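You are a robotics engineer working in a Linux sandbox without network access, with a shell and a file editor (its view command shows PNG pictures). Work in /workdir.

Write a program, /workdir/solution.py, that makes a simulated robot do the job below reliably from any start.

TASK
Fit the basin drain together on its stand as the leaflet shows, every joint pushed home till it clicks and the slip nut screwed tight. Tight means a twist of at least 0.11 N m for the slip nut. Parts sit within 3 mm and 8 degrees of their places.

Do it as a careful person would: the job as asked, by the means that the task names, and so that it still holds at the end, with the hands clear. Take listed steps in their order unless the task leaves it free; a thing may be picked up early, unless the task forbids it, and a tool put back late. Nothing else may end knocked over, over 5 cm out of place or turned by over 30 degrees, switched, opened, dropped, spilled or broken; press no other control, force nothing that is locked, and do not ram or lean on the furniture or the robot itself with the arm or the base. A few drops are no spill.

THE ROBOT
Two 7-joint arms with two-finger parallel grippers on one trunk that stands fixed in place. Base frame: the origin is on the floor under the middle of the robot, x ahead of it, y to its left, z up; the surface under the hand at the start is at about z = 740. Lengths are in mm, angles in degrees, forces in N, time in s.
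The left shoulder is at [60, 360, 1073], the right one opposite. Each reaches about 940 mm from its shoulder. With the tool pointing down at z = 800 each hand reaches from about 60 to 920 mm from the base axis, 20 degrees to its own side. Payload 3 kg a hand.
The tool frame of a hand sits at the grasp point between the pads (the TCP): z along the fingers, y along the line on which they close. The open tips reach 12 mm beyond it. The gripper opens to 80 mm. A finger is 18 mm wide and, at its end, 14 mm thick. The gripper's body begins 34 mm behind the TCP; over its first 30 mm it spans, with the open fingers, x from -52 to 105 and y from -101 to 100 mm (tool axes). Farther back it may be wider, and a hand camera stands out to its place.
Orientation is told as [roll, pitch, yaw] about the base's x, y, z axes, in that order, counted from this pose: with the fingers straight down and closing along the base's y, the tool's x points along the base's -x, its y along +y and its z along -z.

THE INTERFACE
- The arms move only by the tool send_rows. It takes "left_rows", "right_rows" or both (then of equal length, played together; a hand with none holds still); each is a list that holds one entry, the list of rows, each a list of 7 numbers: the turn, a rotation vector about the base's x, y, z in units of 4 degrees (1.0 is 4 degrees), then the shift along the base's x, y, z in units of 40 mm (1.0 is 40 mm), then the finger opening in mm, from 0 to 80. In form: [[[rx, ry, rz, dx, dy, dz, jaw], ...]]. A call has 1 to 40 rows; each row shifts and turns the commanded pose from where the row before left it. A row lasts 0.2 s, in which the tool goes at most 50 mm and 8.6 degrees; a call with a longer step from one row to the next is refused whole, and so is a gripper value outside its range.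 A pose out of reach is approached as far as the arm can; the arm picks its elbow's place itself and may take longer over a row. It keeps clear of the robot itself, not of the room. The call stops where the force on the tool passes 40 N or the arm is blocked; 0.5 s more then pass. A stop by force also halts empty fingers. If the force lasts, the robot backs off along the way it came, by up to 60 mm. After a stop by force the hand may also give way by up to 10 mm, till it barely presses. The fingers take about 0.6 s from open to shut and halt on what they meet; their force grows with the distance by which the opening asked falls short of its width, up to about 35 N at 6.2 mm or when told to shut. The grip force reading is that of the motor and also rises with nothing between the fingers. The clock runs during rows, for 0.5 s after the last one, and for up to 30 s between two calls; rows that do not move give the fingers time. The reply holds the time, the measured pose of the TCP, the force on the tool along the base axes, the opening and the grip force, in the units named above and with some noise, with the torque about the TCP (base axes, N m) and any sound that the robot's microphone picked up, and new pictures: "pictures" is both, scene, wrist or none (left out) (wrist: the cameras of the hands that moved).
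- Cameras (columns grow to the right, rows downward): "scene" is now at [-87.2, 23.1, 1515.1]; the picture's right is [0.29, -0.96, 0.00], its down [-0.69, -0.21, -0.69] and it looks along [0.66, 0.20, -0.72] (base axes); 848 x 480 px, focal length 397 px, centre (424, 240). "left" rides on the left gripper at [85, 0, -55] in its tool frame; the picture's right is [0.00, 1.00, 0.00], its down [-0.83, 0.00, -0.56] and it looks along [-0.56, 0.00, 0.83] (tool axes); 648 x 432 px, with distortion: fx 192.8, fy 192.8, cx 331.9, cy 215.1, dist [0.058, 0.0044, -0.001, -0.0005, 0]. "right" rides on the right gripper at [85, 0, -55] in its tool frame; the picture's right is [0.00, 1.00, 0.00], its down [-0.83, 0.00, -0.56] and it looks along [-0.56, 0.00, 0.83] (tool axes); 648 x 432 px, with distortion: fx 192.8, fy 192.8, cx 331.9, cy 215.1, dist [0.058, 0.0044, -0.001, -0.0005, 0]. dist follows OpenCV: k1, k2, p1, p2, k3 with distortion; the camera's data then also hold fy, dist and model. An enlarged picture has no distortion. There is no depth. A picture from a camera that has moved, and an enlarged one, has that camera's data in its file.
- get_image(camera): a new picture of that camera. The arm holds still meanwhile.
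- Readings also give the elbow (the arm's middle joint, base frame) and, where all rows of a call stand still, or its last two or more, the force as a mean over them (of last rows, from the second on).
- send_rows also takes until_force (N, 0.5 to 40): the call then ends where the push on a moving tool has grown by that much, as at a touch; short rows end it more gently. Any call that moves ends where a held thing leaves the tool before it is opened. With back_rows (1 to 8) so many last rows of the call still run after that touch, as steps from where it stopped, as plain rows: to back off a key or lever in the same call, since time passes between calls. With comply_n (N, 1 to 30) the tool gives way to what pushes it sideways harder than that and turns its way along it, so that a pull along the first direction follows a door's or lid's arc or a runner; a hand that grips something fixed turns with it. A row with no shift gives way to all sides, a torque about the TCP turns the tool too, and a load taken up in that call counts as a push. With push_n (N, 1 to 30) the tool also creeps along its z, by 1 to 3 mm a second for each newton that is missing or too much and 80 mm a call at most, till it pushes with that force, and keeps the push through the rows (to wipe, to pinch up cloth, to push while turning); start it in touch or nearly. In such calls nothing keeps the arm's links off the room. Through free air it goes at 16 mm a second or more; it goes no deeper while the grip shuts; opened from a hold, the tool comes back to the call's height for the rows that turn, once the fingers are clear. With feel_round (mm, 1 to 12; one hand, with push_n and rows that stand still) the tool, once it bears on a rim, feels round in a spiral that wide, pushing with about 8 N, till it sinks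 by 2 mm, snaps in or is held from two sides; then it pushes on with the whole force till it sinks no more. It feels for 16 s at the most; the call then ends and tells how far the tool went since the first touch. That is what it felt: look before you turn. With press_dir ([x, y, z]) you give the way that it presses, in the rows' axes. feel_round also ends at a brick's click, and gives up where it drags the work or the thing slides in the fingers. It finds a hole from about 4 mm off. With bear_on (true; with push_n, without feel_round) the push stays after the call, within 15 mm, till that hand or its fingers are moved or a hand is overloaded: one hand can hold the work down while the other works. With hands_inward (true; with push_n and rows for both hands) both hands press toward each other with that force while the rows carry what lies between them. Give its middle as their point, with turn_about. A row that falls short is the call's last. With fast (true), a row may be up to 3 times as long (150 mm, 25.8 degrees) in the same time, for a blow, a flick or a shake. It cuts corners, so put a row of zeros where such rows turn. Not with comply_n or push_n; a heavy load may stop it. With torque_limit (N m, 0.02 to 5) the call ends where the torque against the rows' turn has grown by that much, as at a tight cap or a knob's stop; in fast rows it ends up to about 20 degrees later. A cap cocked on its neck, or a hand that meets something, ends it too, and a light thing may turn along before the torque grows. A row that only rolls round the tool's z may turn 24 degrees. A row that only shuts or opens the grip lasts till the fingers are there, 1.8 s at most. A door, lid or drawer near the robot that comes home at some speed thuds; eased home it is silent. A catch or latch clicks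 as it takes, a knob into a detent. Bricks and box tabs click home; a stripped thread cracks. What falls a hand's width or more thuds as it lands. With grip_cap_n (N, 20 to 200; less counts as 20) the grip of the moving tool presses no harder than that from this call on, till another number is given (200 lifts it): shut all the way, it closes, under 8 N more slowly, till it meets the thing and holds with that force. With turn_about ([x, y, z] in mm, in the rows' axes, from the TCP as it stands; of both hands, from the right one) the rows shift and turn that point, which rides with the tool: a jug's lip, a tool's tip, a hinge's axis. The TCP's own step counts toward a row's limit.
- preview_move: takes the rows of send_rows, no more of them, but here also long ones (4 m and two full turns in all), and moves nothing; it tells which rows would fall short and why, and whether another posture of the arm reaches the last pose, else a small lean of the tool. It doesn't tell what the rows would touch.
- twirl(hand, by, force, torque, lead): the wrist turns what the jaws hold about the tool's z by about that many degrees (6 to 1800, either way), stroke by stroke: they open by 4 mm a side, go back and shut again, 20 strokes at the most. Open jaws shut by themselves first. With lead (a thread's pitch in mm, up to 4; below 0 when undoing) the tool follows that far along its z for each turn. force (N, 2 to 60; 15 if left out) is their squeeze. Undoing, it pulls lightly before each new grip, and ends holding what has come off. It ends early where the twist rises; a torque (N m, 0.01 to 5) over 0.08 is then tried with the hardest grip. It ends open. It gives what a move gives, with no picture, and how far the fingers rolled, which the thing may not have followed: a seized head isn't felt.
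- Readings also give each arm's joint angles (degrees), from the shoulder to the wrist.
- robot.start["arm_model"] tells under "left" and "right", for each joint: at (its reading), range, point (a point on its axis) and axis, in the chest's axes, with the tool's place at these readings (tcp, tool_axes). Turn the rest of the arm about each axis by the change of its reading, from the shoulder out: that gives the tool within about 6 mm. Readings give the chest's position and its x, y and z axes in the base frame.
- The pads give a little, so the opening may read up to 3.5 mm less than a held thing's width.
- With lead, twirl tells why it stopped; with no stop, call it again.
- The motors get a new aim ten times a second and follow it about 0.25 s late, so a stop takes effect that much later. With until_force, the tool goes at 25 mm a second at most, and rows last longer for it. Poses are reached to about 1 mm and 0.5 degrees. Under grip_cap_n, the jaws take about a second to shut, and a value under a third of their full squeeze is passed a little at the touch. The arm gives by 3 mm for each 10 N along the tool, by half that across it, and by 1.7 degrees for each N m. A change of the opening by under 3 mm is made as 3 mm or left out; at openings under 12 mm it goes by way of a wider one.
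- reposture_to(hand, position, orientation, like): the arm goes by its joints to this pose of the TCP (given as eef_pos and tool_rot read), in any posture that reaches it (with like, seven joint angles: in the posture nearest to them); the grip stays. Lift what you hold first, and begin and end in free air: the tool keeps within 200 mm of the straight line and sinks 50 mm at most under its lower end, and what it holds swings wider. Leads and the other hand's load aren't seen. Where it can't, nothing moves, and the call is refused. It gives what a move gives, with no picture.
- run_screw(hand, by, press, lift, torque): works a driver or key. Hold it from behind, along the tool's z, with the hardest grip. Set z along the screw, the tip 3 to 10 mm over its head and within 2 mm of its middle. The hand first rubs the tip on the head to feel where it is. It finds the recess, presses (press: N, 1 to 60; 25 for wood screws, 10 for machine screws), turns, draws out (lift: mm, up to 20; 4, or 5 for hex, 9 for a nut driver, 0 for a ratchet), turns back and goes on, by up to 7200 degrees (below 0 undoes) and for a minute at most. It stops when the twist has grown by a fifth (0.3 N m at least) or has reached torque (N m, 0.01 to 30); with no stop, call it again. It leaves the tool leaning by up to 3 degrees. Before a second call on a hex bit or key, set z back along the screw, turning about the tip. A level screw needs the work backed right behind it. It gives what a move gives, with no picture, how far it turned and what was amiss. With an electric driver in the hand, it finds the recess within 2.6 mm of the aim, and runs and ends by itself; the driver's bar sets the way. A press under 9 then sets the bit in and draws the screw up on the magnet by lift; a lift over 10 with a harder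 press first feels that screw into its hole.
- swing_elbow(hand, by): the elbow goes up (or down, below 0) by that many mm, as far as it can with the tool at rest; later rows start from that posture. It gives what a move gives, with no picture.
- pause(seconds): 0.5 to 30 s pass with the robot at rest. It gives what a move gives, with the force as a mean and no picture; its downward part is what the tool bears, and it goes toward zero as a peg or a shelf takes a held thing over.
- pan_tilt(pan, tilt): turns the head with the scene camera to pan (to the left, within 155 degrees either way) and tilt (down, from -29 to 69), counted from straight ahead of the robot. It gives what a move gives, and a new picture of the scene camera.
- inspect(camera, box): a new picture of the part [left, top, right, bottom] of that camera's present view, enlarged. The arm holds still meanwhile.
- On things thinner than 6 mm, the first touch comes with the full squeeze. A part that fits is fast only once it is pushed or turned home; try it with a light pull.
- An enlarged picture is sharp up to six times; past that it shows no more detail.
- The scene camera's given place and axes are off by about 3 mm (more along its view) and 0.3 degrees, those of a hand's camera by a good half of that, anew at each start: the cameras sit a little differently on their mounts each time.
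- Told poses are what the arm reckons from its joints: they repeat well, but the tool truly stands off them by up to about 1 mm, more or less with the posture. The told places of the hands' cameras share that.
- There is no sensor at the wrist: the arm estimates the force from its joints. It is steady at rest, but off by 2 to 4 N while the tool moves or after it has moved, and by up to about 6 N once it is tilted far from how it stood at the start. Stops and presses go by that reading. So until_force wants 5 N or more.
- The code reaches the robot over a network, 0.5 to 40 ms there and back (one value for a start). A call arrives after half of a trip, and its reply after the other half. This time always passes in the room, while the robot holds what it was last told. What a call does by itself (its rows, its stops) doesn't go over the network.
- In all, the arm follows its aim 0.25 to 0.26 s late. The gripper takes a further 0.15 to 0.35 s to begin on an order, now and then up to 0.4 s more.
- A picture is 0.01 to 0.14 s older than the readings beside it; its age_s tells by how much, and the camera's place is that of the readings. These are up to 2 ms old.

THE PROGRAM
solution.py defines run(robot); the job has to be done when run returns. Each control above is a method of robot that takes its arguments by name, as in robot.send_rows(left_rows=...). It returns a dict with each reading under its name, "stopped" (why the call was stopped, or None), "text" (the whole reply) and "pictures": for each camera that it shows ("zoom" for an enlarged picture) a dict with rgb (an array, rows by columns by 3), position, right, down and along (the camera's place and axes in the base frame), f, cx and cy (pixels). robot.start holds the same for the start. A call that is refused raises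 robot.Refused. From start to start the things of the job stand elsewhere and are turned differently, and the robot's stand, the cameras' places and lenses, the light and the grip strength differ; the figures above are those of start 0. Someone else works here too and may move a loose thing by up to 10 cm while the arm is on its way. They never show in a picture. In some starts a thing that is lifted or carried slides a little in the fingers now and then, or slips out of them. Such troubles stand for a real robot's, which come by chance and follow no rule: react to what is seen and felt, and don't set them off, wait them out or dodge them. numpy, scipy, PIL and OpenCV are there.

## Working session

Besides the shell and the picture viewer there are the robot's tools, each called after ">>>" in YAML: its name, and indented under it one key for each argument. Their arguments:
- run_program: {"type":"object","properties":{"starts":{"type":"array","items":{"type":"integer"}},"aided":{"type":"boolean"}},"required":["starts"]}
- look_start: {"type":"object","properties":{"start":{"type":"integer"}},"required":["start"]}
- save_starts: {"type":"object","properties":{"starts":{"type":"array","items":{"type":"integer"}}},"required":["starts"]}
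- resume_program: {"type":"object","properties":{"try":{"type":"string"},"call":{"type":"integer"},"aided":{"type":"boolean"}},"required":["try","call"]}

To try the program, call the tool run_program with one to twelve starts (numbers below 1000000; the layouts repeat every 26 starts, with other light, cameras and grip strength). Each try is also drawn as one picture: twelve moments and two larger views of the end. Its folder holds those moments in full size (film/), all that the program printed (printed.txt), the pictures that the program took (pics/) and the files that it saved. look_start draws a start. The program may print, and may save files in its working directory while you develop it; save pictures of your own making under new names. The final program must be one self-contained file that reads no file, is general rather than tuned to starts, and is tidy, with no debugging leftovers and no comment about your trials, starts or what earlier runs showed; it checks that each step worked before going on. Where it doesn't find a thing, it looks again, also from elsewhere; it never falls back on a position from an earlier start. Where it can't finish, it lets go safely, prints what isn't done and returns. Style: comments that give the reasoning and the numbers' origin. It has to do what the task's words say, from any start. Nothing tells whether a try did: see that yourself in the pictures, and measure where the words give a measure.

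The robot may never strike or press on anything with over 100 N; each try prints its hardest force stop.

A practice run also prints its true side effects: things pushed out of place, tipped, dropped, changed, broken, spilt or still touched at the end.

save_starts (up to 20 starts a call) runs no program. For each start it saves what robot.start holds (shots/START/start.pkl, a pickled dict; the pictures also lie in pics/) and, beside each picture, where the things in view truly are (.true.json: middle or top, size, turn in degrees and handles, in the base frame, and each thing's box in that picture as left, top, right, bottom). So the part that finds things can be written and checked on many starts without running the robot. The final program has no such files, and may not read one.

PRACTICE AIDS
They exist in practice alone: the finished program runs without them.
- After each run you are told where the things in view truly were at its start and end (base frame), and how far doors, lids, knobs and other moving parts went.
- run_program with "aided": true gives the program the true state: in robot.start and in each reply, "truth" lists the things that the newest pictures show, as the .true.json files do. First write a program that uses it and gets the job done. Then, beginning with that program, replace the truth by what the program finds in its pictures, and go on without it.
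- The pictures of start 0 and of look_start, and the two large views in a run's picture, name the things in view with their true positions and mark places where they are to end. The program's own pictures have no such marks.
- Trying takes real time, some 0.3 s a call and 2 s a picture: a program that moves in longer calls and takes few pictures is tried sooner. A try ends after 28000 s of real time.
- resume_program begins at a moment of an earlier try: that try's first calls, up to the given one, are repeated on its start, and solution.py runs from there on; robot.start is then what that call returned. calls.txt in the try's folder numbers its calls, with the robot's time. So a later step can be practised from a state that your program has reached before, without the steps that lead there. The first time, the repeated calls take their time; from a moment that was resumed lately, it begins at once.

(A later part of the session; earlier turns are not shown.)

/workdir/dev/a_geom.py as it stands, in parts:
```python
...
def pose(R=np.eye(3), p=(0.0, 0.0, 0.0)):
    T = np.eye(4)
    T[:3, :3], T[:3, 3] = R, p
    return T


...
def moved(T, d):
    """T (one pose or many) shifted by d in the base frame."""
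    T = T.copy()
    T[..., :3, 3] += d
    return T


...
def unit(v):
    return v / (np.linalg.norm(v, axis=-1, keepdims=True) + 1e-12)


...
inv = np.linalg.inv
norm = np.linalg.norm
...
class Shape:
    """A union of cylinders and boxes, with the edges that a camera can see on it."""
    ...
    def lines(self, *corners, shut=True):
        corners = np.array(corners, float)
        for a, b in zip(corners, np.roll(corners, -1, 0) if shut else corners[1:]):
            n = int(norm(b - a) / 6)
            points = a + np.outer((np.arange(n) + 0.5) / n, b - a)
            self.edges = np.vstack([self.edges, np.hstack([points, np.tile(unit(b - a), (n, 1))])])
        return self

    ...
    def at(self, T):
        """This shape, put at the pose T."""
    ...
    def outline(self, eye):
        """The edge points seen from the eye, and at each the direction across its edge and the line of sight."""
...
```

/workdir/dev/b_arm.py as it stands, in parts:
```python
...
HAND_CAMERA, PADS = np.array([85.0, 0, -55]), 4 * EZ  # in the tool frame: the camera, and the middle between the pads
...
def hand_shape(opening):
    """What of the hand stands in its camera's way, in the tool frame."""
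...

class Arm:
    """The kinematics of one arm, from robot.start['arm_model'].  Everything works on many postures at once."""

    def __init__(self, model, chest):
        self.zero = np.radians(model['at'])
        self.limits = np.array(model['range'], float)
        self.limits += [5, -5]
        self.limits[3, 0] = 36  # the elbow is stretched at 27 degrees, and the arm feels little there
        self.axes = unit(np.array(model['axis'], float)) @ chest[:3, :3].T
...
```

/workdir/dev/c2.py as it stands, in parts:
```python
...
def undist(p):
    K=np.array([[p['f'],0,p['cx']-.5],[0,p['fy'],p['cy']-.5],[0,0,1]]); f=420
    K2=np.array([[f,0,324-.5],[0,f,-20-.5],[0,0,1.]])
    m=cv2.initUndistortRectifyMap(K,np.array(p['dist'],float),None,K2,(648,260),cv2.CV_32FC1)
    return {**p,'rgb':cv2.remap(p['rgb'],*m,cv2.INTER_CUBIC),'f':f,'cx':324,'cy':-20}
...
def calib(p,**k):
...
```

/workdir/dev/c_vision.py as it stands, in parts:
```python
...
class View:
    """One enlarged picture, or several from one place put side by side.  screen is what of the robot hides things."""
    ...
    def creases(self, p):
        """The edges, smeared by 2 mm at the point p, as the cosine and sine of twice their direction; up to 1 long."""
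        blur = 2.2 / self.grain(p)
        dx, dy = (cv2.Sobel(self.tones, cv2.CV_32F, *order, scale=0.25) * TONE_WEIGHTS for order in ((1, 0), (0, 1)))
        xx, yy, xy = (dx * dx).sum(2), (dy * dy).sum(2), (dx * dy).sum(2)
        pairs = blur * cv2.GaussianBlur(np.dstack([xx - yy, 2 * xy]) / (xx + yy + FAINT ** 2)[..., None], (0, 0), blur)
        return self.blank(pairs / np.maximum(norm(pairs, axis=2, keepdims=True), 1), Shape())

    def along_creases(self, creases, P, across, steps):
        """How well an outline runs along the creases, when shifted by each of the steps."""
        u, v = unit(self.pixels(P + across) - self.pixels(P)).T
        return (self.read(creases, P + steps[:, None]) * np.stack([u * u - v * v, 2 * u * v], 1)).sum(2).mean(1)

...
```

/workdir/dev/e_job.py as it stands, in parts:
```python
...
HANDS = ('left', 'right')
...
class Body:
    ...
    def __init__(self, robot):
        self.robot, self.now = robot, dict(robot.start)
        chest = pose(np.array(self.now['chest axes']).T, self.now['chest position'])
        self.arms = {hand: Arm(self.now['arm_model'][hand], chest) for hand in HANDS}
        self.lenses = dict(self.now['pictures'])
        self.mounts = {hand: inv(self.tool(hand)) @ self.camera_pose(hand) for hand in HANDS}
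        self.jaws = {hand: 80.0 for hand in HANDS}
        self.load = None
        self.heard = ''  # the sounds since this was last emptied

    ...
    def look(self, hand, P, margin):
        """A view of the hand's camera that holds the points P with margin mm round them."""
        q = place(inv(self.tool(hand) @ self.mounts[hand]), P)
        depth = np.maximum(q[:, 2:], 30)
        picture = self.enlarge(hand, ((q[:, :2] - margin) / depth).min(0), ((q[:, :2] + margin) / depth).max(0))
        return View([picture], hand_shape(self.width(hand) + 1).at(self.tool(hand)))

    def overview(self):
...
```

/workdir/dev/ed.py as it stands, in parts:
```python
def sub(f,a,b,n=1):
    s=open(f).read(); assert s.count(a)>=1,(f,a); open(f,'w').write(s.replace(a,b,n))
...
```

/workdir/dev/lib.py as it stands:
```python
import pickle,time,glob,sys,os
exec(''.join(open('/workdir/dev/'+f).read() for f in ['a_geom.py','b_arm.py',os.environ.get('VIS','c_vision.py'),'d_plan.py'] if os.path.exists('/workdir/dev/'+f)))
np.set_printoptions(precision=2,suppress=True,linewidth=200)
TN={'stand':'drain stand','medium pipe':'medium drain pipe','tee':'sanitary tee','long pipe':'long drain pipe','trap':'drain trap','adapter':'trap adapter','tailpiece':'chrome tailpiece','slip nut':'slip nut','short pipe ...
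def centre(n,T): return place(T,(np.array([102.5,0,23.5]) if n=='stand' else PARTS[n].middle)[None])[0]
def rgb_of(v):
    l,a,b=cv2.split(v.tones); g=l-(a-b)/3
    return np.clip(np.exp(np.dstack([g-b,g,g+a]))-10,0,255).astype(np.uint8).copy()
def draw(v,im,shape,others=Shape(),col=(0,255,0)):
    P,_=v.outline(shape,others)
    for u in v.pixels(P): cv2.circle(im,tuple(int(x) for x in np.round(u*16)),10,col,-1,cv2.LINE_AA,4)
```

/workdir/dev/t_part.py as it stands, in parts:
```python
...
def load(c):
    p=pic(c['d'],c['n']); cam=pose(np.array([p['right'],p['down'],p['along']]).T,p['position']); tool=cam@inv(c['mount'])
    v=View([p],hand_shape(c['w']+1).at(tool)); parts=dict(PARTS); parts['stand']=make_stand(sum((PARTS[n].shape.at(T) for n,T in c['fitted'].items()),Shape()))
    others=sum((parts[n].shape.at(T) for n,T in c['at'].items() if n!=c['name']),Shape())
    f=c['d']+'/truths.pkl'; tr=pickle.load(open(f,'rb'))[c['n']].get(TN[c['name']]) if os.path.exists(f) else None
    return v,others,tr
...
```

```bash
cd /workdir/dev; cat c2.py; echo -----; cat c3.py; echo ----; cat f_dev.py; cat ed.py; cat mkd.sh mk.sh l.sh tq.sh
```

```text
from rec import *
import collections
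def undist(p):
    K=np.array([[p['f'],0,p['cx']-.5],[0,p['fy'],p['cy']-.5],[0,0,1]]); f=420
    K2=np.array([[f,0,324-.5],[0,f,-20-.5],[0,0,1.]])
    m=cv2.initUndistortRectifyMap(K,np.array(p['dist'],float),None,K2,(648,260),cv2.CV_32FC1)
    return {**p,'rgb':cv2.remap(p['rgb'],*m,cv2.INTER_CUBIC),'f':f,'cx':324,'cy':-20}
def fingers(w,a=9.2,b=13.8,tip=9.3,heel=-4.8,x=9.):
    s=Shape(); E=[]
    for k in(-1,1):
        for p,q in (((x,a,heel),(x,a,tip)),((x,b,heel),(x,b,tip)),((x,2,tip),(x,b,tip)),((x,a,heel),(-x,a,heel))):
            p,q=(np.array([c[0],k*(w/2+c[1]),c[2]]) for c in(p,q))
            for t in (0.2,0.4,0.6,0.8): E.append([*(p+t*(q-p)),*unit(q-p)])
    s.edges=np.array(E); return s
def calib(p,**k):
    cam=pose(np.array([p['right'],p['down'],p['along']]).T,p['position'])
    mount=pose(np.array([[0,1,0],unit(np.array([-.829,0,-.5592])),unit(np.array([-.5592,0,.829]))]).T,HAND_CAMERA)
    tool=cam@inv(mount); v=View([undist(p)]); sh=fingers(80,**k)
    grid=np.mgrid[-8:9:2.,-6:7:2.,-8:9:2.].reshape(3,-1).T@tool[:3,:3].T
    P,ac=v.outline(sh.at(tool),Shape()); g=grid[v.along_creases(v.creases(tool[:3,3]),P,ac,grid).argmax()]
    T,e=settle(v,sh,moved(tool,g),(9,9,9,.001,.001,.001),Shape(),3.0)
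    P,ac=v.outline(sh.at(T),Shape()); off,sure=v.edges(P,ac,0.6)
    return (inv(tool)@T)[:3,3],e,off*sure,v,sh.at(T)
if __name__=='__main__':
    R=[];O=[];ims=[]
    for s in range(28):
        st=pickle.load(open(f'../shots/{s}/start.pkl','rb'))
        for h in HANDS:
            d,e,off,v,sh=calib(st['pictures'][h]); R.append([*d,e]); O.append(off)
            im=rgb_of(v); draw(v,im,sh); ims.append((e,im))
    R=np.array(R); print(R.mean(0),R.std(0),R.min(0),R.max(0)); print(np.array(O).mean(0).reshape(2,4,4))
    ims.sort(key=lambda x:x[0]); cv2.imwrite('m.png',np.vstack([np.hstack([ims[i][1],ims[i+1][1]]) for i in(0,2,28)]))
-----
from c2 import *
g=collections.defaultdict(list)
for d,r in records('03[01]*'):
    if r['kind']=='see_stand' and r['load'] and r['hand']==r['load'][0] and r['load'][1] in('medium pipe','long pipe','trap','short pipe','adapter','cap'):
        j=RJob(d,r); h=r['hand']
        try: j.see_stand(h,place(JOINTS[j.load.name].seat,j.load.part.skin))
        except Trouble: continue
        tr=r['truth']['drain stand']; Tt=shift(tr['centre'])@turn(EZ,tr['yaw'])@shift([-102.5,0,-23.3]); p=JOINTS[j.load.name].seat[None,:3,3]
        e=(place(j.at['stand'],p)-place(Tt,p))[0]; g[d,h].append(j.tool(h)[:3,:3].T@e)
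X=[];Y=[]
for (d,h),v in g.items():
    p=json.load(open(d+'/pics/000_%s.json'%h)); p['rgb']=np.array(Image.open(d+'/pics/000_%s.png'%h).convert('RGB'))
    X.append(calib(p)[0]); Y.append(np.median(v,0))
X,Y=np.array(X),np.array(Y); pickle.dump((g,X,Y),open('c3.pkl','wb'))
print(len(X),'fingers',X.mean(0),X.std(0),'truth',Y.mean(0),Y.std(0),'residual',(Y-X).mean(0),(Y-X).std(0),np.abs(Y-X-(Y-X).mean(0)).max(0))
for h in HANDS:
    k=np.array([kk[1]==h for kk in g]); print(h,(Y-X)[k].mean(0),(Y-X)[k].std(0))
----


# ============ development wrapper
import pickle, time, traceback, base64
np.set_printoptions(precision=1,suppress=True,linewidth=250)
TN={'stand':'drain stand','medium pipe':'medium drain pipe','tee':'sanitary tee','long pipe':'long drain pipe','trap':'drain trap','adapter':'trap adapter','tailpiece':'chrome tailpiece','slip nut':'slip nut','short pipe':'short drain pipe','cap':'test cap'}
class D: truths={}; f=None; n=0; truth={}; name=''; job=None; k=0; view=None; im=None
def log(*a): print(*a,file=D.f,flush=True)
def tr(*names): return ' | '.join('%s %s y%s t%s'%(n[:4],[int(c) for c in D.truth[TN[n]]['centre']],D.truth[TN[n]]['yaw'],D.truth[TN[n]]['tilt']) for n in names if TN.get(n) in D.truth)
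class Spy:
    def __init__(s,r): s.r=r; s.start=r.start; s.Refused=r.Refused
    def __getattr__(s,c):
        def f(**k):
            D.n+=1
            try: r=getattr(s.r,c)(**k)
            except s.r.Refused as e: D.n-=1; log('REFUSED',c,k,e); raise
            for t in r.get('truth') or []: D.truth[t['name']]=t
            if c=='inspect': D.truths[D.n]=dict(D.truth)
            if c in('send_rows','reposture_to','twirl'):
                h=k.get('hand') or ('left' if 'left_rows' in k else 'right')
                o={a:np.round(b,2).tolist() for a,b in k.items() if a not in('hand','left_rows','right_rows','pictures','position','orientation','like','press_dir','turn_about')}
                known=('t:','left_','right_','chest','head','left joints','right joints','stops so far','truth')
                extra=[l.replace('the force on the tool changed by as much as was asked','FORCE').split('; the commanded')[0] for l in r['text'].split('\n') if l and not l.startswith(known)]
                dq=' dq%.0f'%np.abs(np.array(k['like'])-r[h+'_joint angles']).max() if 'like' in k else ''
                log('  %d %s %s t%.0f'%(D.n,c[:4],h[0],r['t']),o or '',np.array(r[h+'_eef_pos']),np.array(r[h+'_tool_rot']),'F',np.array(r[h+'_ft_force']),'w%.1f'%r[h+'_grip_width']+dq,extra or '',tr(D.name,'stand') if o or extra else '')
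            return r
        return f
def rgb_of(v):
    l,a,b=cv2.split(v.tones); g=l-(a-b)/3
    return np.clip(np.exp(np.dstack([g-b,g,g+a]))-10,0,255).astype(np.uint8).copy()
def flush():
    if D.view is not None: cv2.imwrite('v%03d.jpg'%D.k,D.im)
    D.view=None
def mark(v,shape,others=Shape(),col=(0,255,0)):
    if v is not D.view:
        flush(); D.view=v; D.im=rgb_of(v); D.k=D.n
    for u in v.pixels(v.outline(shape,others)[0]): cv2.circle(D.im,tuple(int(x) for x in np.round(u*16)),10,col,-1,cv2.LINE_AA,4)
def wrap(cls,name,after):
    old=getattr(cls,name) if isinstance(cls,type) else cls[name]
    def new(*a,**k):
        t=time.process_time(); r=old(*a,**k); after(r,time.process_time()-t,*a,**k); return r
    if isinstance(cls,type): setattr(cls,name,new)
    else: cls[name]=new
def pname(part): return next((n for n,p in PARTS.items() if p is part),'stand')
def err(n,T):
    c=place(T,(np.array([102.5,0,23.5]) if n=='stand' else PARTS[n].middle)[None])[0]
    return '%s err%s'%(c,c-D.truth[TN[n]]['centre'] if TN.get(n) in D.truth else '')
def a_search(r,t,view,part,others,area,expected=None):
    log('search',pname(part),'v%03d m%.2f'%(D.n,r[1]),'' if r[0] is None else err(pname(part),r[0]),'%.1fs'%t)
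    mark(view,part.shape.at(r[0] if r[0] is not None else np.eye(4)),others)
D.fits=[]
def a_settle(r,t,view,shape,T,play,others,*a,**k):
    if play is not ON_BENCH and play is not LEANING:
        n=next((n for n,p in PARTS.items() if p.shape is shape),'stand'); d,w=gap(T,r[0])
        if play[1]==2: D.fits.append((view,r)); return
        log('settle',n,'v%03d e%.2f'%(D.n,r[1]),'moved',d,w,err(n,r[0]),'yaw%.1f'%heading(r[0][:3,0])); mark(view,shape.at(r[0]),others,(0,255,0) if n=='stand' else (0,255,255))
_hold=Workplace.see_hold
def see_hold(self):
    was=self.load.hold; D.fits=[]
    try: return _hold(self)
    finally:
        if self.load and D.fits:
            log('hold',self.load.name,'v%03d'%D.n,'%.2f best %.2f n%d'%(D.fits[-1][1][1],max(r[1] for v,r in D.fits),len(D.fits)),'moved',*gap(was,self.load.hold),err(self.load.name,self.carried())); mark(D.fits[0][0],self.load.part.shape.at(self.carried()),Shape(),(255,0,255))
Workplace.see_hold=see_hold
def snapshot(self):
    l=self.load
    return dict(n=D.n,at=dict(self.at),fitted=dict(self.fitted),rough=set(self.rough),mounts=self.mounts,load=l and (l.hand,l.name,l.hold,l.width),now={k:v for k,v in self.now.items() if k.startswith(('left','right'))},truth=dict(D.truth))
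D.records=[]
def a_look(r,t,self,hand,P,margin):
    import sys; D.records.append({**snapshot(self),'kind':sys._getframe(2).f_code.co_name,'hand':hand})
wrap(Body,'look',a_look)
def a_dip(home,t,self,seat,way):
    hand=self.load.hand; D.records.append({**snapshot(self),'kind':'dip','hand':hand,'home':home}); d=gap(home,self.tool(hand))[0]; log('dip',self.load.name,'off',d-way*(d@way),'short %.1f'%(-d@way))
wrap(Job,'feel_in',a_dip)
wrap(Job,'attach',lambda r,t,self,name,seat: self.load and D.records.append({**snapshot(self),'kind':'seated','hand':self.load.hand}))
def a_plan(r,t,arms,rooms,name,T,*a):
    log('plan',name,None if r is None else (r[0],'hold',grasps_of(name).poses[r[1]][:3,3],'z',(T@grasps_of(name).poses[r[1]])[:3,2],'q',r[2].round(),None if r[3] is None else r[3][0][:3,3]),'%.1fs'%t)
G=globals(); wrap(G,'search',a_search); wrap(G,'settle',a_settle); wrap(G,'plan_pick',a_plan)
_persist=Job.persist
def persist(self,step,tries=8):
    name=getattr(step,'args',['tighten' if getattr(step,'__name__','')=='tighten' else 'end'])[0]
    if D.skip and name!=D.skip: return None
    D.skip=None
    D.name={'tighten':'slip nut'}.get(name,name); D.job=self; log('=====',name,'call',D.n,'cpu %.0f'%time.process_time())
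    st={k:v for k,v in self.__dict__.items() if k not in('robot','now','parts','arms')}
    st['lenses']={k:{**v,'rgb':v['rgb'].shape} for k,v in st['lenses'].items()}
    if self.load is None: pickle.dump((st,D.model,name),open('state_%d.pkl'%D.n,'wb'))
    return _persist(self,step,min(tries,G.get('TRIES',8)))
Job.persist=persist; D.skip=None; D.troubles=[]
def t_init(self,*a):
    Exception.__init__(self,*a); log('TROUBLE',D.n,*a); D.troubles.append('%d %s'%(D.n,a[0]))
Trouble.__init__=t_init
def a_strokes(r,t,*a): log('strokes',None if r is None else (r[0],r[2],r[1][:3,2],r[3].round()),'%.1fs'%t)
wrap(G,'plan_strokes',a_strokes)
wrap(G,'plan_drag',lambda r,t,*a: log('drag',r and (r[0],r[2],r[3].round()),'%.1fs'%t))
wrap(Job,'see_nut',lambda r,t,*a: log('nut down %.1f'%r))
def a_confirm(r,t,view,part,T,others,reach=6.0):
    if reach==9.0: D.conf.append('%s %.2f'%(pname(part)[:3],r[1]))
D.conf=[]; wrap(G,'confirm',a_confirm)
def a_survey(r,t,self): log('survey',' '.join(D.conf),'bias',self.bias,'wall %.0f'%self.wall); D.conf=[]
wrap(Workplace,'survey',a_survey)
_run=run; _init=Job.__init__
def run(robot):
    D.f=open('log.txt','w'); spy=Spy(robot)
    for t in robot.start.get('truth') or []: D.truth[t['name']]=t
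    if 'STATE' in G:
        st,D.model,D.skip=pickle.loads(base64.b64decode(STATE)); D.n=CALL
        st['lenses']={k:{**v,'rgb':np.zeros(v['rgb'],np.uint8)} for k,v in st['lenses'].items()}
        spy.start={**robot.start,'arm_model':D.model,'pictures':st['lenses']}
        def init(self,r):
            _init(self,r); self.__dict__.update(st)
            self.parts['stand']=make_stand(sum((PARTS[n].shape.at(T) for n,T in self.fitted.items()), Shape()))
        Job.__init__=init
    else: D.model=robot.start['arm_model']
    try: _run(spy)
    except Exception: log(traceback.format_exc()); print(traceback.format_exc()[-400:])
    pickle.dump(D.records,open('records.pkl','wb')); pickle.dump(D.truths,open('truths.pkl','wb')); flush(); log('cpu %.0f'%time.process_time()); print('; '.join(D.troubles)[:200])
def sub(f,a,b,n=1):
    s=open(f).read(); assert s.count(a)>=1,(f,a); open(f,'w').write(s.replace(a,b,n))
def span(f,a,b,new):
    s=open(f).read(); i=s.index(a); j=s.index(b,i+1); open(f,'w').write(s[:i]+new+s[j:])
#!/bin/bash
# mkd.sh [state.pkl] [extra.py] : dev build
cd /workdir/dev; cat a_geom.py b_arm.py c_vision.py d_plan.py e_job.py f_dev.py > ../solution.py
for a in "$@"; do case $a in *.pkl) n=${a##*_}; echo "STATE='$(base64 -w0 $a)'; CALL=${n%.pkl}" >> ../solution.py;; *) cat $a >> ../solution.py;; esac; done
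python3 -m py_compile ../solution.py
#!/bin/bash
# usage: mk.sh files... -> solution.py
cd /workdir/dev; cat "$@" > ../solution.py
#!/bin/bash
# l.sh RUN FROMCALL TOCALL [nofilter]
awk -v a=$2 -v b=$3 '/^  [0-9]+ /{n=$1} /^=====/{n=$(NF-2)} n>=a&&n<=b' /workdir/runs/$1/log.txt | sed 's/ | stan.*//; s/stopped in row/row/; s/ (left hand)//; s/ (right hand)//; s/until_force/uf/' | grep -v "${4:-^survey\|repo}" | tr -s ' ' | cut -c1-${W:-210}
#!/bin/bash
# strokes: row stopped, nut z, nut yaw, stand x y yaw
for r in "$@"; do echo "== $r"; grep "torque_limit\|^strokes\|TROUBLE.*\(stand\|nut\)" /workdir/runs/$r/log.txt | python3 -c "
import sys,re
o=[]
for l in sys.stdin:
    if 'torque_limit' not in l: o.append('|'+l[:7]); continue
    row=re.search(r'row (\d+)',l); m=re.search(r'slip \[\d+, \d+, (\d+)\] y(\S+) t\d+ \| stan \[(\d+), (\d+), \d+\] y(\S+)',l)
    o.append('%s%s(%s,%s,%s,%s)'%('r'+row.group(1)+':' if row else '',m.group(2)[:-2],m.group(1)[1:],m.group(3)[1:],m.group(4)[1:],m.group(5)[:-2]) if m else '?')
print(' '.join(o))"; done
```

```bash
cd /workdir/dev; cat a_geom.py
```

```text
"""Fit the basin drain together on its stand, in the order of the leaflet.

Lengths are in mm, angles in degrees, forces in N.  A pose is a 4 x 4 matrix in the base frame.
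"""
import contextlib
import functools

import cv2
import numpy as np
from scipy.spatial.distance import cdist
from scipy.spatial.transform import Rotation

EX, EY, EZ = np.eye(3)
BENCH_Z = 740.0
TOOL_DOWN = np.diag([-1.0, 1.0, -1.0])  # the tool's axes at roll = pitch = yaw = 0


# ------------------------------------------------------------------------------------------ poses

def pose(R=np.eye(3), p=(0.0, 0.0, 0.0)):
    T = np.eye(4)
    T[:3, :3], T[:3, 3] = R, p
    return T


def shift(p):
    return pose(p=p)


def turn(axis, angle, about=np.zeros(3)):
    R = Rotation.from_rotvec(np.asarray(axis) * angle, degrees=True).as_matrix()
    return pose(R, about - R @ about)


def moved(T, d):
    """T (one pose or many) shifted by d in the base frame."""
    T = T.copy()
    T[..., :3, 3] += d
    return T


def place(T, P):
    """The points P, given in the frame T (one pose or many), in the base frame."""
    return P @ np.swapaxes(T[..., :3, :3], -1, -2) + T[..., None, :3, 3]


def unit(v):
    return v / (np.linalg.norm(v, axis=-1, keepdims=True) + 1e-12)


def square_to(a):
    """Two unit vectors square to a and to each other."""
    u = unit(np.cross(a, EX if abs(a[0]) < 0.9 else EY))
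    return u, np.cross(a, u)


def between(a, b):
    return float(np.degrees(np.arctan2(np.linalg.norm(np.cross(a, b)), a @ b)))


def gap(A, B):
    """The shift and the rotation vector that take the pose A to B."""
    return B[:3, 3] - A[:3, 3], Rotation.from_matrix(B[:3, :3] @ A[:3, :3].T).as_rotvec(degrees=True)


def heading(v):
    return float(np.degrees(np.arctan2(v[1], v[0])))


inv = np.linalg.inv
norm = np.linalg.norm


# ----------------------------------------------------------------------------------------- shapes

class Shape:
    """A union of cylinders and boxes, with the edges that a camera can see on it."""

    def __init__(self):
        self.rods = np.zeros((0, 9))   # middle, axis, half length, radius, bore
        self.boxes = []                # pose, half sizes
        self.edges = np.zeros((0, 6))  # a point on a sharp edge, the edge's direction
        self.limbs = np.zeros((0, 7))  # a point on the axis of a round stretch, that axis, radius

    def ring(self, middle, axis, radius):
        t = np.linspace(0, 2 * np.pi, int(max(10, 1.5 * radius)), endpoint=False)
        u, v = square_to(axis)
        out = np.outer(np.cos(t), u) + np.outer(np.sin(t), v)
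        self.edges = np.vstack([self.edges, np.hstack([middle + radius * out, np.cross(axis, out)])])
        return self

    def lines(self, *corners, shut=True):
        corners = np.array(corners, float)
        for a, b in zip(corners, np.roll(corners, -1, 0) if shut else corners[1:]):
            n = int(norm(b - a) / 6)
            points = a + np.outer((np.arange(n) + 0.5) / n, b - a)
            self.edges = np.vstack([self.edges, np.hstack([points, np.tile(unit(b - a), (n, 1))])])
        return self

    def rings(self, *levels):
        """Rings round the z axis, each given as (z, radius)."""
        for z, radius in levels:
            self.ring(z * EZ, EZ, radius)
        return self

    def tube(self, axis, start, end, radius, at=(0.0, 0.0, 0.0), rims=True, bore=0.0):
        """A cylinder along axis through the point at; one can see through its bore."""
        at = np.array(at, float)
        self.rods = np.vstack([self.rods, [*(at + axis * (start + end) / 2), *axis, (end - start) / 2, radius, bore]])
        n = max(1, int((end - start) / 4))
        for s in start + (end - start) * (np.arange(n) + 0.5) / n:
            self.limbs = np.vstack([self.limbs, [*(at + axis * s), *axis, radius]])
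        for s in (start, end) if rims else ():
            self.ring(at + axis * s, axis, radius)
        return self

    def bend(self, middle, u, v, sweep, angle, radius):
        """A pipe on an arc of radius sweep that starts at middle + sweep * u and turns toward v."""
        def station(t):
            return middle + sweep * (np.cos(t) * u + np.sin(t) * v), np.cos(t) * v - np.sin(t) * u

        for t in np.radians(np.arange(7.5, angle, 15.0)):  # thinner, so as not to hide the true outline
            p, a = station(t)
            self.rods = np.vstack([self.rods, [*p, *a, 0.14 * sweep, radius - 0.5, 0]])
        for t in np.radians(np.arange(3.0, angle, 6.0)):
            p, a = station(t)
            self.limbs = np.vstack([self.limbs, [*p, *a, radius]])
        return self

    def box(self, low, high):
        low, high = np.array(low, float), np.array(high, float)
        self.boxes = self.boxes + [(shift((low + high) / 2), (high - low) / 2)]
        return self

    def at(self, T):
        """This shape, put at the pose T."""
        s = Shape()
        for name in ('rods', 'edges', 'limbs'):
            a = getattr(self, name)
            setattr(s, name, np.hstack([place(T, a[:, :3]), a[:, 3:6] @ T[:3, :3].T, a[:, 6:]]))
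        s.boxes = [(T @ B, half) for B, half in self.boxes]
        return s

    def __add__(self, other):
        s = Shape()
        for name in ('rods', 'edges', 'limbs'):
            setattr(s, name, np.vstack([getattr(self, name), getattr(other, name)]))
        s.boxes = self.boxes + other.boxes
        return s

    def hulls(self, n=16):
        """For each cylinder and box, points whose convex hull it is."""
        t = np.linspace(0, 2 * np.pi, n, endpoint=False)
        out = []
        for rod in self.rods:
            u, v = square_to(rod[3:6])
            circle = rod[:3] + rod[7] * (np.outer(np.cos(t), u) + np.outer(np.sin(t), v))
            out.append(np.vstack([circle - rod[3:6] * rod[6], circle + rod[3:6] * rod[6]]))
        signs = np.array([[i, j, k] for i in (-1, 1) for j in (-1, 1) for k in (-1, 1)])
        return out + [place(B, signs * half) for B, half in self.boxes]

    def skin(self):
        """Points spread over the surface: the hulls, and a circle half way along each long cylinder."""
        hulls = self.hulls(10)
        return np.vstack(hulls + [(hull[:10] + hull[10:]) / 2 for hull, rod in zip(hulls, self.rods) if rod[6] > 20])

    def distance(self, P):
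        """How far the points P (n x 3) lie outside the shape; below 0 inside."""
        d = np.full(len(P), 1e3)
        if len(self.rods):
            c, a = self.rods[:, :3], self.rods[:, 3:6]
            z = P @ a.T - (c * a).sum(1)
            out = np.sqrt(np.maximum((P * P).sum(1)[:, None] - 2 * P @ c.T + (c * c).sum(1) - z * z, 0)) - self.rods[:, 7]
            z = np.abs(z) - self.rods[:, 6]
            d = (np.hypot(np.maximum(out, 0), np.maximum(z, 0)) + np.minimum(np.maximum(out, z), 0)).min(1)
        for B, half in self.boxes:
            q = np.abs((P - B[:3, 3]) @ B[:3, :3]) - half
            d = np.minimum(d, norm(np.maximum(q, 0), axis=1) + np.minimum(q.max(1), 0))
        return d

    def hides(self, P, eye):
        """Which of the points P the shape hides from the eye (0.2 mm is pared off, so not its own edges)."""
        ray = eye - P
        hidden = np.zeros(len(P), bool)
        if len(self.rods):
            a, half, r = self.rods[:, 3:6], self.rods[:, 6] - 0.2, self.rods[:, 7] - 0.2
            w = P[:, None] - self.rods[:, :3]
            z, dz = (w * a).sum(2), ray @ a.T + 1e-9
            A = (ray * ray).sum(1)[:, None] - dz * dz + 1e-9
            B = (w * ray[:, None]).sum(2) - z * dz
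            C = (w * w).sum(2) - z * z  # along the ray, the squared distance from the axis is A t t + 2 B t + C
            disc = B * B - A * (C - r * r)
            root = np.sqrt(np.maximum(disc, 0))
            t0, t1 = (-half - z) / dz, (half - z) / dz
            enter = np.maximum(np.maximum((-B - root) / A, np.minimum(t0, t1)), 0)
            leave = np.minimum(np.minimum((-B + root) / A, np.maximum(t0, t1)), 1)
            widest = np.maximum(enter * (A * enter + 2 * B), leave * (A * leave + 2 * B)) + C
            hidden = ((disc > 0) & (enter < leave) & (widest > (self.rods[:, 8] + 0.2) ** 2)).any(1)
        for B, half in self.boxes:
            q, d = (P - B[:3, 3]) @ B[:3, :3], ray @ B[:3, :3] + 1e-9
            t0, t1 = (0.2 - half - q) / d, (half - 0.2 - q) / d
            hidden |= np.maximum(np.minimum(t0, t1).max(1), 0) < np.minimum(np.maximum(t0, t1).min(1), 1)
        return hidden

    def outline(self, eye):
        """The edge points seen from the eye, and at each the direction across its edge and the line of sight."""
        c, a, r = self.limbs[:, :3], self.limbs[:, 3:6], self.limbs[:, 6:]
        w = eye - c
        w = w - a * (w * a).sum(1, keepdims=True)
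        k = np.minimum(r / (norm(w, axis=1, keepdims=True) + 1e-9), 1)
        toward, side = k * unit(w), np.sqrt(1 - k * k) * np.cross(a, unit(w))
        sharp = self.edges[:, :3]
        P = np.vstack([sharp, c + r * (toward + side), c + r * (toward - side)])
        across = np.vstack([unit(np.cross(self.edges[:, 3:], sharp - eye)), toward + side, toward - side])
        seen = ~self.hides(P, eye)
        return P[seen], across[seen]


# ------------------------------------------------------------------------------------------ parts
# All sizes were measured in enlarged pictures of the hands' cameras.

HUB, SOCKET = 28.3, 18.0  # a fitting's outer radius, and how deep a pipe sits in it


class Part:
    """shape, face (what of it bears its colour) and rests (its ways to lie or stand) are in the part's own frame.

    holds: where the pads can take it, as (point, axis, width).  A round part looks the same when
    spun about its z, a reversible one also when turned end for end.
    """

    def __init__(self, shape, colour, holds, rests, is_round=True, reversible=False, face=None):
        self.shape, self.colour, self.holds, self.face = shape, colour, holds, face or shape
        self.is_round, self.reversible = is_round, reversible
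        self.skin = self.face.skin()
        self.middle = (self.skin.min(0) + self.skin.max(0)) / 2
        self.size = float(norm(shape.skin() - self.middle, axis=1).max())
        self.rests = []
        for rest in rests:  # on the bench, with its middle over the origin
            low = min(place(rest, h)[:, 2].min() for h in shape.hulls(48))
            x, y, _ = rest[:3, :3] @ self.middle
            self.rests.append(shift([-x, -y, BENCH_Z - low]) @ rest)

    def nearest(self, T, near):
        """Of the poses in which the part looks as at T, the one that is turned least from near."""
        if not self.is_round:
            return T
        was, now = near[:3, 2], T[:3, 2] * (-1 if self.reversible and T[:3, 2] @ near[:3, 2] < 0 else 1)
        axis = unit(np.cross(was, now) + 1e-9 * near[:3, 0])
        return pose(turn(axis, between(was, now))[:3, :3] @ near[:3, :3], T[:3, 3])

    def lies(self, step):
        """Its rests, each turned about the vertical in steps of that many degrees as far as that makes a difference."""
        out = []
        for rest in self.rests:
            span = step if self.is_round and abs(rest[2, 2]) > 0.9 else 180 if self.reversible else 360
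            out.append(np.array([turn(EZ, a) @ rest for a in np.linspace(0, span, round(span / step), endpoint=False)]))
        return out


UPRIGHT, UPSIDE_DOWN, ON_SIDE, ON_OTHER_SIDE = np.eye(4), turn(EX, 180), turn(EX, 90), turn(EX, -90)
ANY_WAY = [UPRIGHT, UPSIDE_DOWN, ON_SIDE]


def make_pipe(length, colour):
    h = length / 2
    shape = Shape().tube(EZ, -h + 1.2, h - 1.2, 24.0, bore=20.2)
    for side in (-1, 1):  # the band's edge, and the chamfered end
        shape.rings((8 * side, 24.05), (h * side, 22.8), (h * side, 20.2))
    spots = sorted({side * (h - back) for side in (-1, 1) for back in (13, 22, 34) if back < h})
    return Part(shape, colour, [(z * EZ, EZ, 48.0) for z in spots], [UPRIGHT, ON_SIDE], reversible=True)


def make_tee():
    """z runs up the stack and x along the branch, which sweeps down into it, as the leaflet's arrow does."""
    shape = Shape().tube(EZ, -33, 33, 25.5, rims=False).bend(np.array([40.0, 0, -32]), EZ, -EX, 39.2, 90, 24.1)
    shape.tube(EZ, -55, -33, HUB).tube(EZ, 33, 55, HUB).tube(EX, 40, 62, HUB, at=7.2 * EZ)
    shape.ring(-55 * EZ, EZ, 24.6).ring(55 * EZ, EZ, 24.6).ring(np.array([62, 0, 7.2]), EX, 24.6)
    holds = [(z * EZ, EZ, 2 * HUB) for z in (46, 53, -46)] + [(np.array([52, 0, 7.2]), EX, 2 * HUB), (7 * EZ, EZ, 51.0)]
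    return Part(shape, 'black', holds, [UPRIGHT, ON_SIDE, ON_OTHER_SIDE, UPSIDE_DOWN, turn(EY, 90)], is_round=False)


def make_trap():
    """The origin is the middle of the outlet's mouth, x leads into it, z is up when it is fitted."""
    down, up = 49.3 * EX, 117.0 * EX
    shape = Shape().tube(EX, 0, 21.7, HUB).ring(np.zeros(3), EX, 24.6)
    shape.bend(np.array([20.6, 0, -28.7]), EZ, EX, 28.7, 90, 24.2).tube(EZ, -70.2, -28.7, 24.2, at=down, rims=False)
    shape.tube(EZ, -69.5, -55.5, 27.9, at=down).bend(np.array([83.15, 0, -70.2]), -EX, -EZ, 33.85, 180, 24.2)
    shape.tube(EZ, -70.2, -43.8, 24.2, at=up, rims=False).tube(EZ, -43.8, -22.1, HUB, at=up).ring(up - 22.1 * EZ, EZ, 24.6)
    return Part(shape, 'black', [(9 * EX, EX, 2 * HUB)], [ON_OTHER_SIDE, ON_SIDE], is_round=False)


FLANGE = Shape().tube(EZ, 20.5, 26, 51.8).tube(EZ, 26, 47, 28.5).ring(47 * EZ, EZ, 24.3)


def make_stand(fitted=Shape()):
    """The origin lies on the bench under the flange, x runs along the board."""
    board = Shape().box([-70, -65, 0], [275, 65, 20]).lines([-70, -65, 20], [275, -65, 20], [275, 65, 20], [-70, 65, 20])
    for x, y in ((30, 30), (30, -30), (-30, 30), (-30, -30)):  # the washers
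        board.ring(np.array([x, y, 27.0]), EZ, 5.3)
    return Part(FLANGE + board + fitted, 'black', [], [UPRIGHT], face=FLANGE)


def make_leaflet():
    """A 420 x 297 sheet that leans back on an easel; the origin is the middle of its foot.

    It is found by its lower part, as its top is out of the pictures.
    """
    lean = turn(EY, 27)
    sheet = Shape().box([0, -210, 0], [1, 210, 120]).lines([0, -210, 120], [0, -210, 0], [0, 210, 0], [0, 210, 120], shut=False)
    easel = Shape().box([1, -210, 0], [30, 210, 297]).at(lean).box([60, -210, 0], [193, 210, 110])
    return Part(sheet.at(lean) + easel, 'grey', [], [UPRIGHT], is_round=False, face=sheet.at(lean))


def make_adapter():
    """From the bottom up: the ledge on which the tailpiece stops, the spigot, the collar and the thread."""
    shape = Shape().tube(EZ, 0, 6.4, 22.5, rims=False, bore=14.2).rings((0, 14.2), (6.4, 14.2), (6.4, 16.35))
    shape.limbs = shape.limbs[:0]
    shape.tube(EZ, 1.2, 19.7, 24.1, bore=16.4).tube(EZ, 19.7, 31.2, 27.3, bore=16.4)
    shape.tube(EZ, 31.2, 45.5, 21.8, rims=False, bore=16.4).rings((46, 19.8), (46, 17.8), (44.2, 16.35))
    return Part(shape, 'black', [(z * EZ, EZ, 54.6) for z in (29.5, 31.5)] + [(z * EZ, EZ, 42.8) for z in (43.5, 45.5)], ANY_WAY)


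def make_cap():
    """It has a seam below its chamfered top."""
    shape = Shape().tube(EZ, 0, 19.5, 27.6).ring(0 * EZ, EZ, 24.3).ring(16.3 * EZ, EZ, 27.6).ring(20.2 * EZ, EZ, 26.8)
    return Part(shape, 'orange', [(z * EZ, EZ, 55.2) for z in (6, 14)], ANY_WAY)


PARTS = {
    'stand': make_stand(),
    'leaflet': make_leaflet(),
    'medium pipe': make_pipe(76, 'yellow'),
    'tee': make_tee(),
    'long pipe': make_pipe(100, 'blue'),
    'trap': make_trap(),
    'adapter': make_adapter(),
    'tailpiece': Part(Shape().tube(EZ, -55, 55, 16.0, bore=13.7).rings((-55, 13.7), (55, 13.7)), 'chrome',
                      [(z * EZ, EZ, 32.0) for z in (-40, -25, 25, 40)], [UPRIGHT, ON_SIDE], reversible=True),
    'slip nut': Part(Shape().tube(EZ, 0, 15.8, 26.7).ring(15.8 * EZ, EZ, 16.7).ring(0 * EZ, EZ, 21.7), 'white',
                     [(z * EZ, EZ, 54.0) for z in (2.3, 13.5)], ANY_WAY),
    'short pipe': make_pipe(58, 'green'),
    'cap': make_cap(),
}
```

```bash
cd /workdir/dev; cat rec.py; cat off.py | head -30; python3 -c "
import pickle,numpy as np
np.set_printoptions(precision=1,suppress=True,linewidth=200)
g,X,Y=pickle.load(open('c3.pkl','rb'))
m=(Y-X).mean(0)
for (k,v),x,y in zip(g.items(),X,Y):
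    r=y-x-m
    if np.abs(r).max()>1.8: print(k[0][-14:],k[1],len(v),'fing',x,'truth',y,'res',r, 'spread',np.array(v).std(0))
"
```

```text
from lib import *
import json
from PIL import Image
exec(open('/workdir/dev/e_job.py').read())
_idx={}
def pic(d,n):
    if d not in _idx:
        _idx[d]=dict(zip([int(l.split()[0]) for l in open(d+'/calls.txt') if 'inspect' in l],sorted(glob.glob(d+'/pics/*_zoom.json'),key=lambda f:int(f.split('/')[-1].split('_')[0]))))
    f=_idx[d][n]; p=json.load(open(f)); p['rgb']=np.array(Image.open(f[:-4]+'png').convert('RGB')); return p
class RJob(Job):
    """a job frozen at a record"""
    def __init__(s,d,r):
        s.d,s.r=d,r; s.now=r['now']; s.at=dict(r['at']); s.rough=set(r['rough']); s.mounts=r['mounts']; s.parts=dict(PARTS); s.fitted=dict(r['fitted']); s.bias=np.zeros(3); s.wall=730; s.lost=set(); s.slack=0
        s.parts['stand']=make_stand(s.assembly()); s.load=r['load'] and Load(*r['load']); s.v=None
    def look(s,hand,P,margin):
        if s.v is None: s.v=View([pic(s.d,s.r['n'])],hand_shape(s.width(hand)+1).at(s.tool(hand)))
        return s.v
def records(pat):
    for d in sorted(glob.glob('/workdir/runs/'+pat)):
        if os.path.exists(d+'/records.pkl'):
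            for r in pickle.load(open(d+'/records.pkl','rb')): yield d,r
def holds(pat):
    """see_hold records, each with the hold as picked"""
    first=None
    for d,r in records(pat):
        if r['load'] is None: first=None
        elif r['kind']=='see_hold':
            if first is None or first[0]!=(d,r['load'][1]): first=((d,r['load'][1]),r['load'][2],r['n'])
            yield d,r,first[1],first[2]==r['n']
from t_kin import *
def job_at(run,n=None):
    """the job as at a state file, on the kinematic fake; with the poses of the last record"""
    d='/workdir/runs/'+run; fs=sorted(glob.glob(d+'/state_*.pkl'),key=lambda f:int(f.split('_')[-1][:-4]))
    f=[f for f in fs if n is None or int(f.split('_')[-1][:-4])<=n][-1]
    st,model,name=pickle.load(open(f,'rb')); s0,_=layout(0); r=Fake({**s0,'arm_model':model}); j=KJob(r)
    for h in HANDS: j.park(h)
    j.__dict__.update({k:v for k,v in st.items() if k not in('lenses','jaws')}); j.parts['stand']=make_stand(j.assembly())
    return j
ns/030_start10 right 2 fing [-1.7  0.3  1.5] truth [-0.2  0.2  2.2] res [ 2.1 -0.1  1.2] spread [1.6 0.5 0.2]
ns/030_start11 left 3 fing [-2.1  2.1  3.1] truth [ 1.4 -0.9  0. ] res [ 4.  -3.  -2.6] spread [0.7 0.9 0.6]
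ns/030_start19 right 2 fing [2.6 1.  0.8] truth [2.6 2.1 2.4] res [0.6 1.1 2.1] spread [0.4 1.9 0.5]
uns/030_start3 left 3 fing [ 3.3 -1.3  0.5] truth [ 0.5 -1.2 -0.1] res [-2.2  0.1 -0.1] spread [0.3 1.9 1.8]
uns/030_start4 right 2 fing [ 2.7  0.5 -3.2] truth [ 0.1  0.6 -1.8] res [-2.   0.1  1.9] spread [0.9 0.5 1.2]
ns/030_start53 left 1 fing [-0.9 -0.9  0.5] truth [-4.   0.9  2. ] res [-2.5  1.8  2. ] spread [0. 0. 0.]
uns/030_start9 right 2 fing [-2.   4.   0.9] truth [ 2.   2.4 -1.8] res [ 4.7 -1.7 -2.3] spread [0.2 1.3 1.4]
```

```bash
cd /workdir/dev; cat > c4.py <<'E'
from c2 import *
ims=[]
for d,h in (('030_start11','left'),('030_start9','right'),('030_start10','right')):
    d='/workdir/runs/'+d
    p=json.load(open(d+'/pics/000_%s.json'%h)); p['rgb']=np.array(Image.open(d+'/pics/000_%s.png'%h).convert('RGB'))
    x,e,off,v,sh=calib(p); print(x,e)
    im=rgb_of(v); draw(v,im,sh); ims.append(cv2.resize(im,None,fx=1.6,fy=1.6))
cv2.imwrite('m.png',np.vstack(ims))
E
python3 c4.py
```

```text
[-2.07  2.06  3.14] 0.6212936076878254
[-2.01  4.03  0.88] 0.5904535957950092
[-1.71  0.3   1.47] 0.8012815535480725
```

View /workdir/dev/m.png

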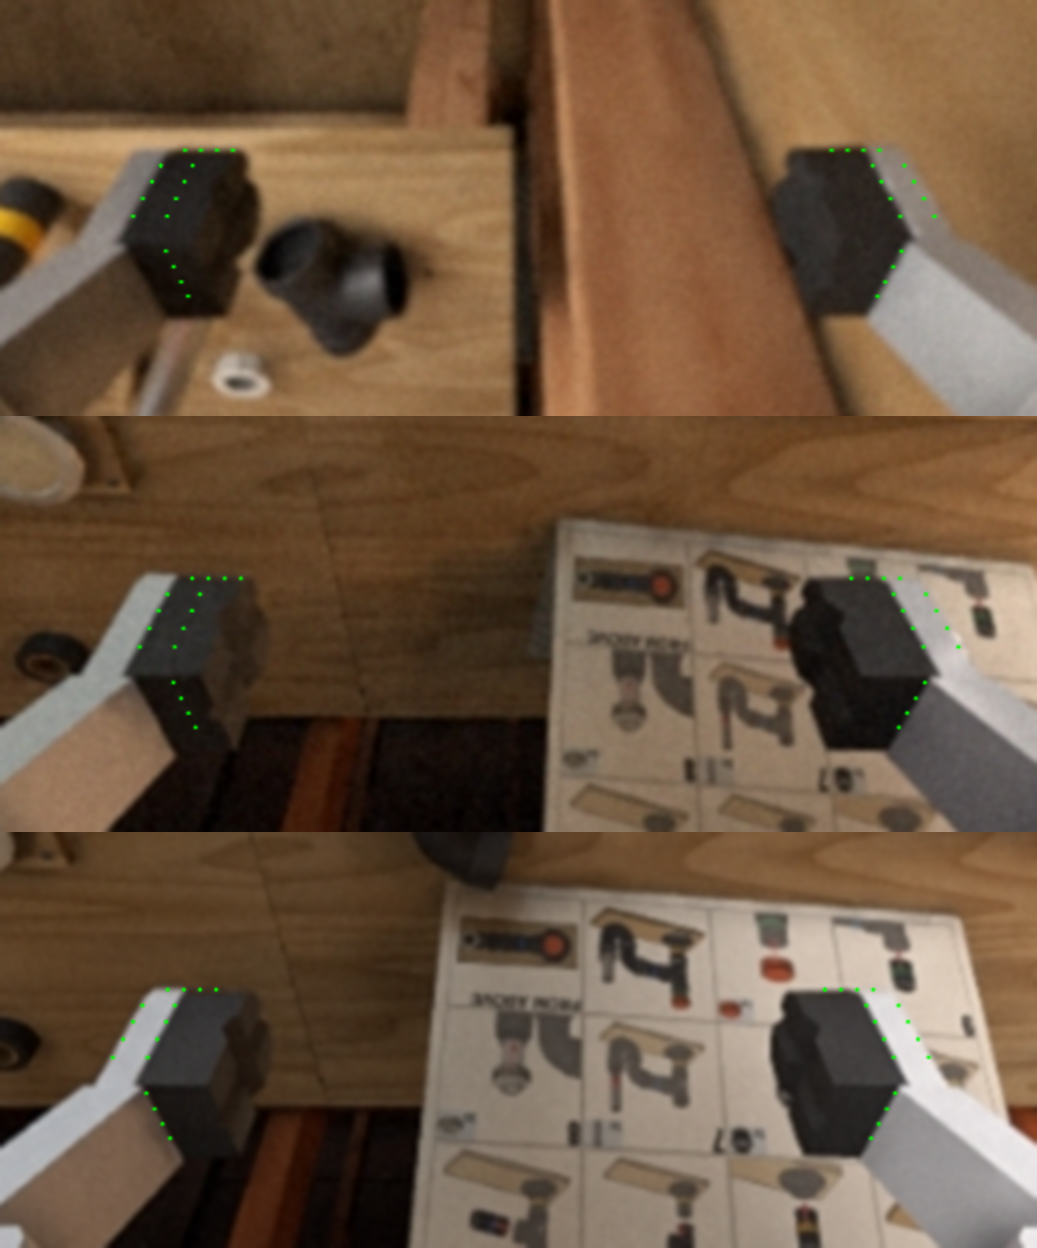

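```bash
cd /workdir/dev; cat > e1.py <<'E'
from ed import *
sub('b_arm.py','''class Arm:''','''def finger_edges(opening):
    """The edges that the camera sees at the fingertips: round the white strip behind each pad, and the pad's heel."""
    shape = Shape()
    for s in (-1, 1):
        pad, strip, back = s * (opening / 2 + np.array([2, 9.0, 14]))
        shape.lines([9.5, pad, 9.8], [9.5, back, 9.8], [9.5, back, -4.4], shut=False, step=2.7)
        shape.lines([9.5, strip, 9.8], [9.5, strip, -4.4], [-8.5, strip, -4.4], shut=False, step=2.7)
    return shape


class Arm:''')
sub('a_geom.py','def lines(self, *corners, shut=True):','def lines(self, *corners, shut=True, step=6.0):')
sub('a_geom.py','n = int(norm(b - a) / 6)','n = int(norm(b - a) / step)')
sub('e_job.py','''        self.jaws = {hand: 80.0 for hand in HANDS}
''','''        self.jaws = {hand: 80.0 for hand in HANDS}
        self.offsets = {}  # how far each hand's camera sits off its told place, in the tool frame
''')
sub('e_job.py','''        return View([picture], hand_shape(self.width(hand) + 1).at(self.tool(hand)))
''','''        view = View([picture], hand_shape(self.width(hand) + 1).at(self.tool(hand)))
        view.eye += self.tool(hand)[:3, :3] @ self.offsets.get(hand, np.zeros(3))
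        return view

    def see_fingers(self, hand):
        """The hand's camera sits up to 5 mm off its told place; the open fingers show by how much."""
        tool, shape = self.tool(hand), finger_edges(self.width(hand))
        view = View([self.enlarge(hand, (-0.77, 0.05), (0.77, 0.62))])
        slides = np.mgrid[-8:9:2.0, -6:7:2.0, -8:9:2.0].reshape(3, -1).T @ tool[:3, :3].T
        scores = view.along_creases(view.creases(tool[:3, 3]), *view.outline(shape.at(tool), Shape()), slides)
        fits = [settle(view, shape, moved(tool, slide), (9, 9, 9, 0.01, 0.01, 0.01), Shape(), 2.0) for slide in slides[np.argsort(-scores)[:40]]]
        T, edges = max(fits, key=lambda result: result[1])
        if edges > 0.65:
            self.offsets[hand] = -(inv(tool) @ T)[:3, 3]
''')
E
python3 e1.py
cat > c5.py <<'E'
from c2 import *
class B(Body):
    def __init__(s,p):
        cam=pose(np.array([p['right'],p['down'],p['along']]).T,p['position'])
        mount=pose(np.array([[0,1,0],unit(np.array([-.829,0,-.5592])),unit(np.array([-.5592,0,.829]))]).T,HAND_CAMERA)
        s.T=cam@inv(mount); s.p=p; s.offsets={}
    def tool(s,h): return s.T
    def width(s,h): return 80.1
    def enlarge(s,*a): return undist(s.p)
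g,X,Y=pickle.load(open('c3.pkl','rb')); X=[]
_s=settle; E=[]
def settle(*a,**k):
    r=_s(*a,**k); E.append(r[1]); return r
import rec; rec.settle=settle
best=[]
t=time.time()
for (d,h),v in g.items():
    p=json.load(open(d+'/pics/000_%s.json'%h)); p['rgb']=np.array(Image.open(d+'/pics/000_%s.png'%h).convert('RGB'))
    E.clear(); b=B(p); b.see_fingers(h); X.append(-b.offsets.get(h,np.zeros(3))); best.append(max(E))
X=np.array(X); print(time.time()-t, np.sort(best).round(2))
print(len(X),'fingers',X.mean(0),X.std(0),'truth',Y.mean(0),Y.std(0),'residual',(Y-X).mean(0),(Y-X).std(0),np.abs(Y-X-(Y-X).mean(0)).max(0))
E
python3 c5.py
```

```text
18.734235048294067 [0.73 0.78 0.78 0.81 0.81 0.82 0.83 0.83 0.83 0.84 0.86 0.86 0.87 0.87 0.87 0.87 0.87 0.88 0.88 0.88 0.88 0.89 0.89 0.89 0.9  0.9  0.9  0.9  0.91 0.91 0.91 0.91 0.91 0.91 0.92 0.92 0.92 0.93 0.93
 0.93 0.93 0.94 0.94 0.95 0.95 0.95 0.95 0.95]
48 fingers [ 0.14 -0.02 -0.23] [1.44 1.05 1.91] truth [-0.11  0.14 -0.01] [1.68 1.2  1.98] residual [-0.25  0.16  0.21] [0.92 0.52 0.78] [2.34 1.71 1.95]
```

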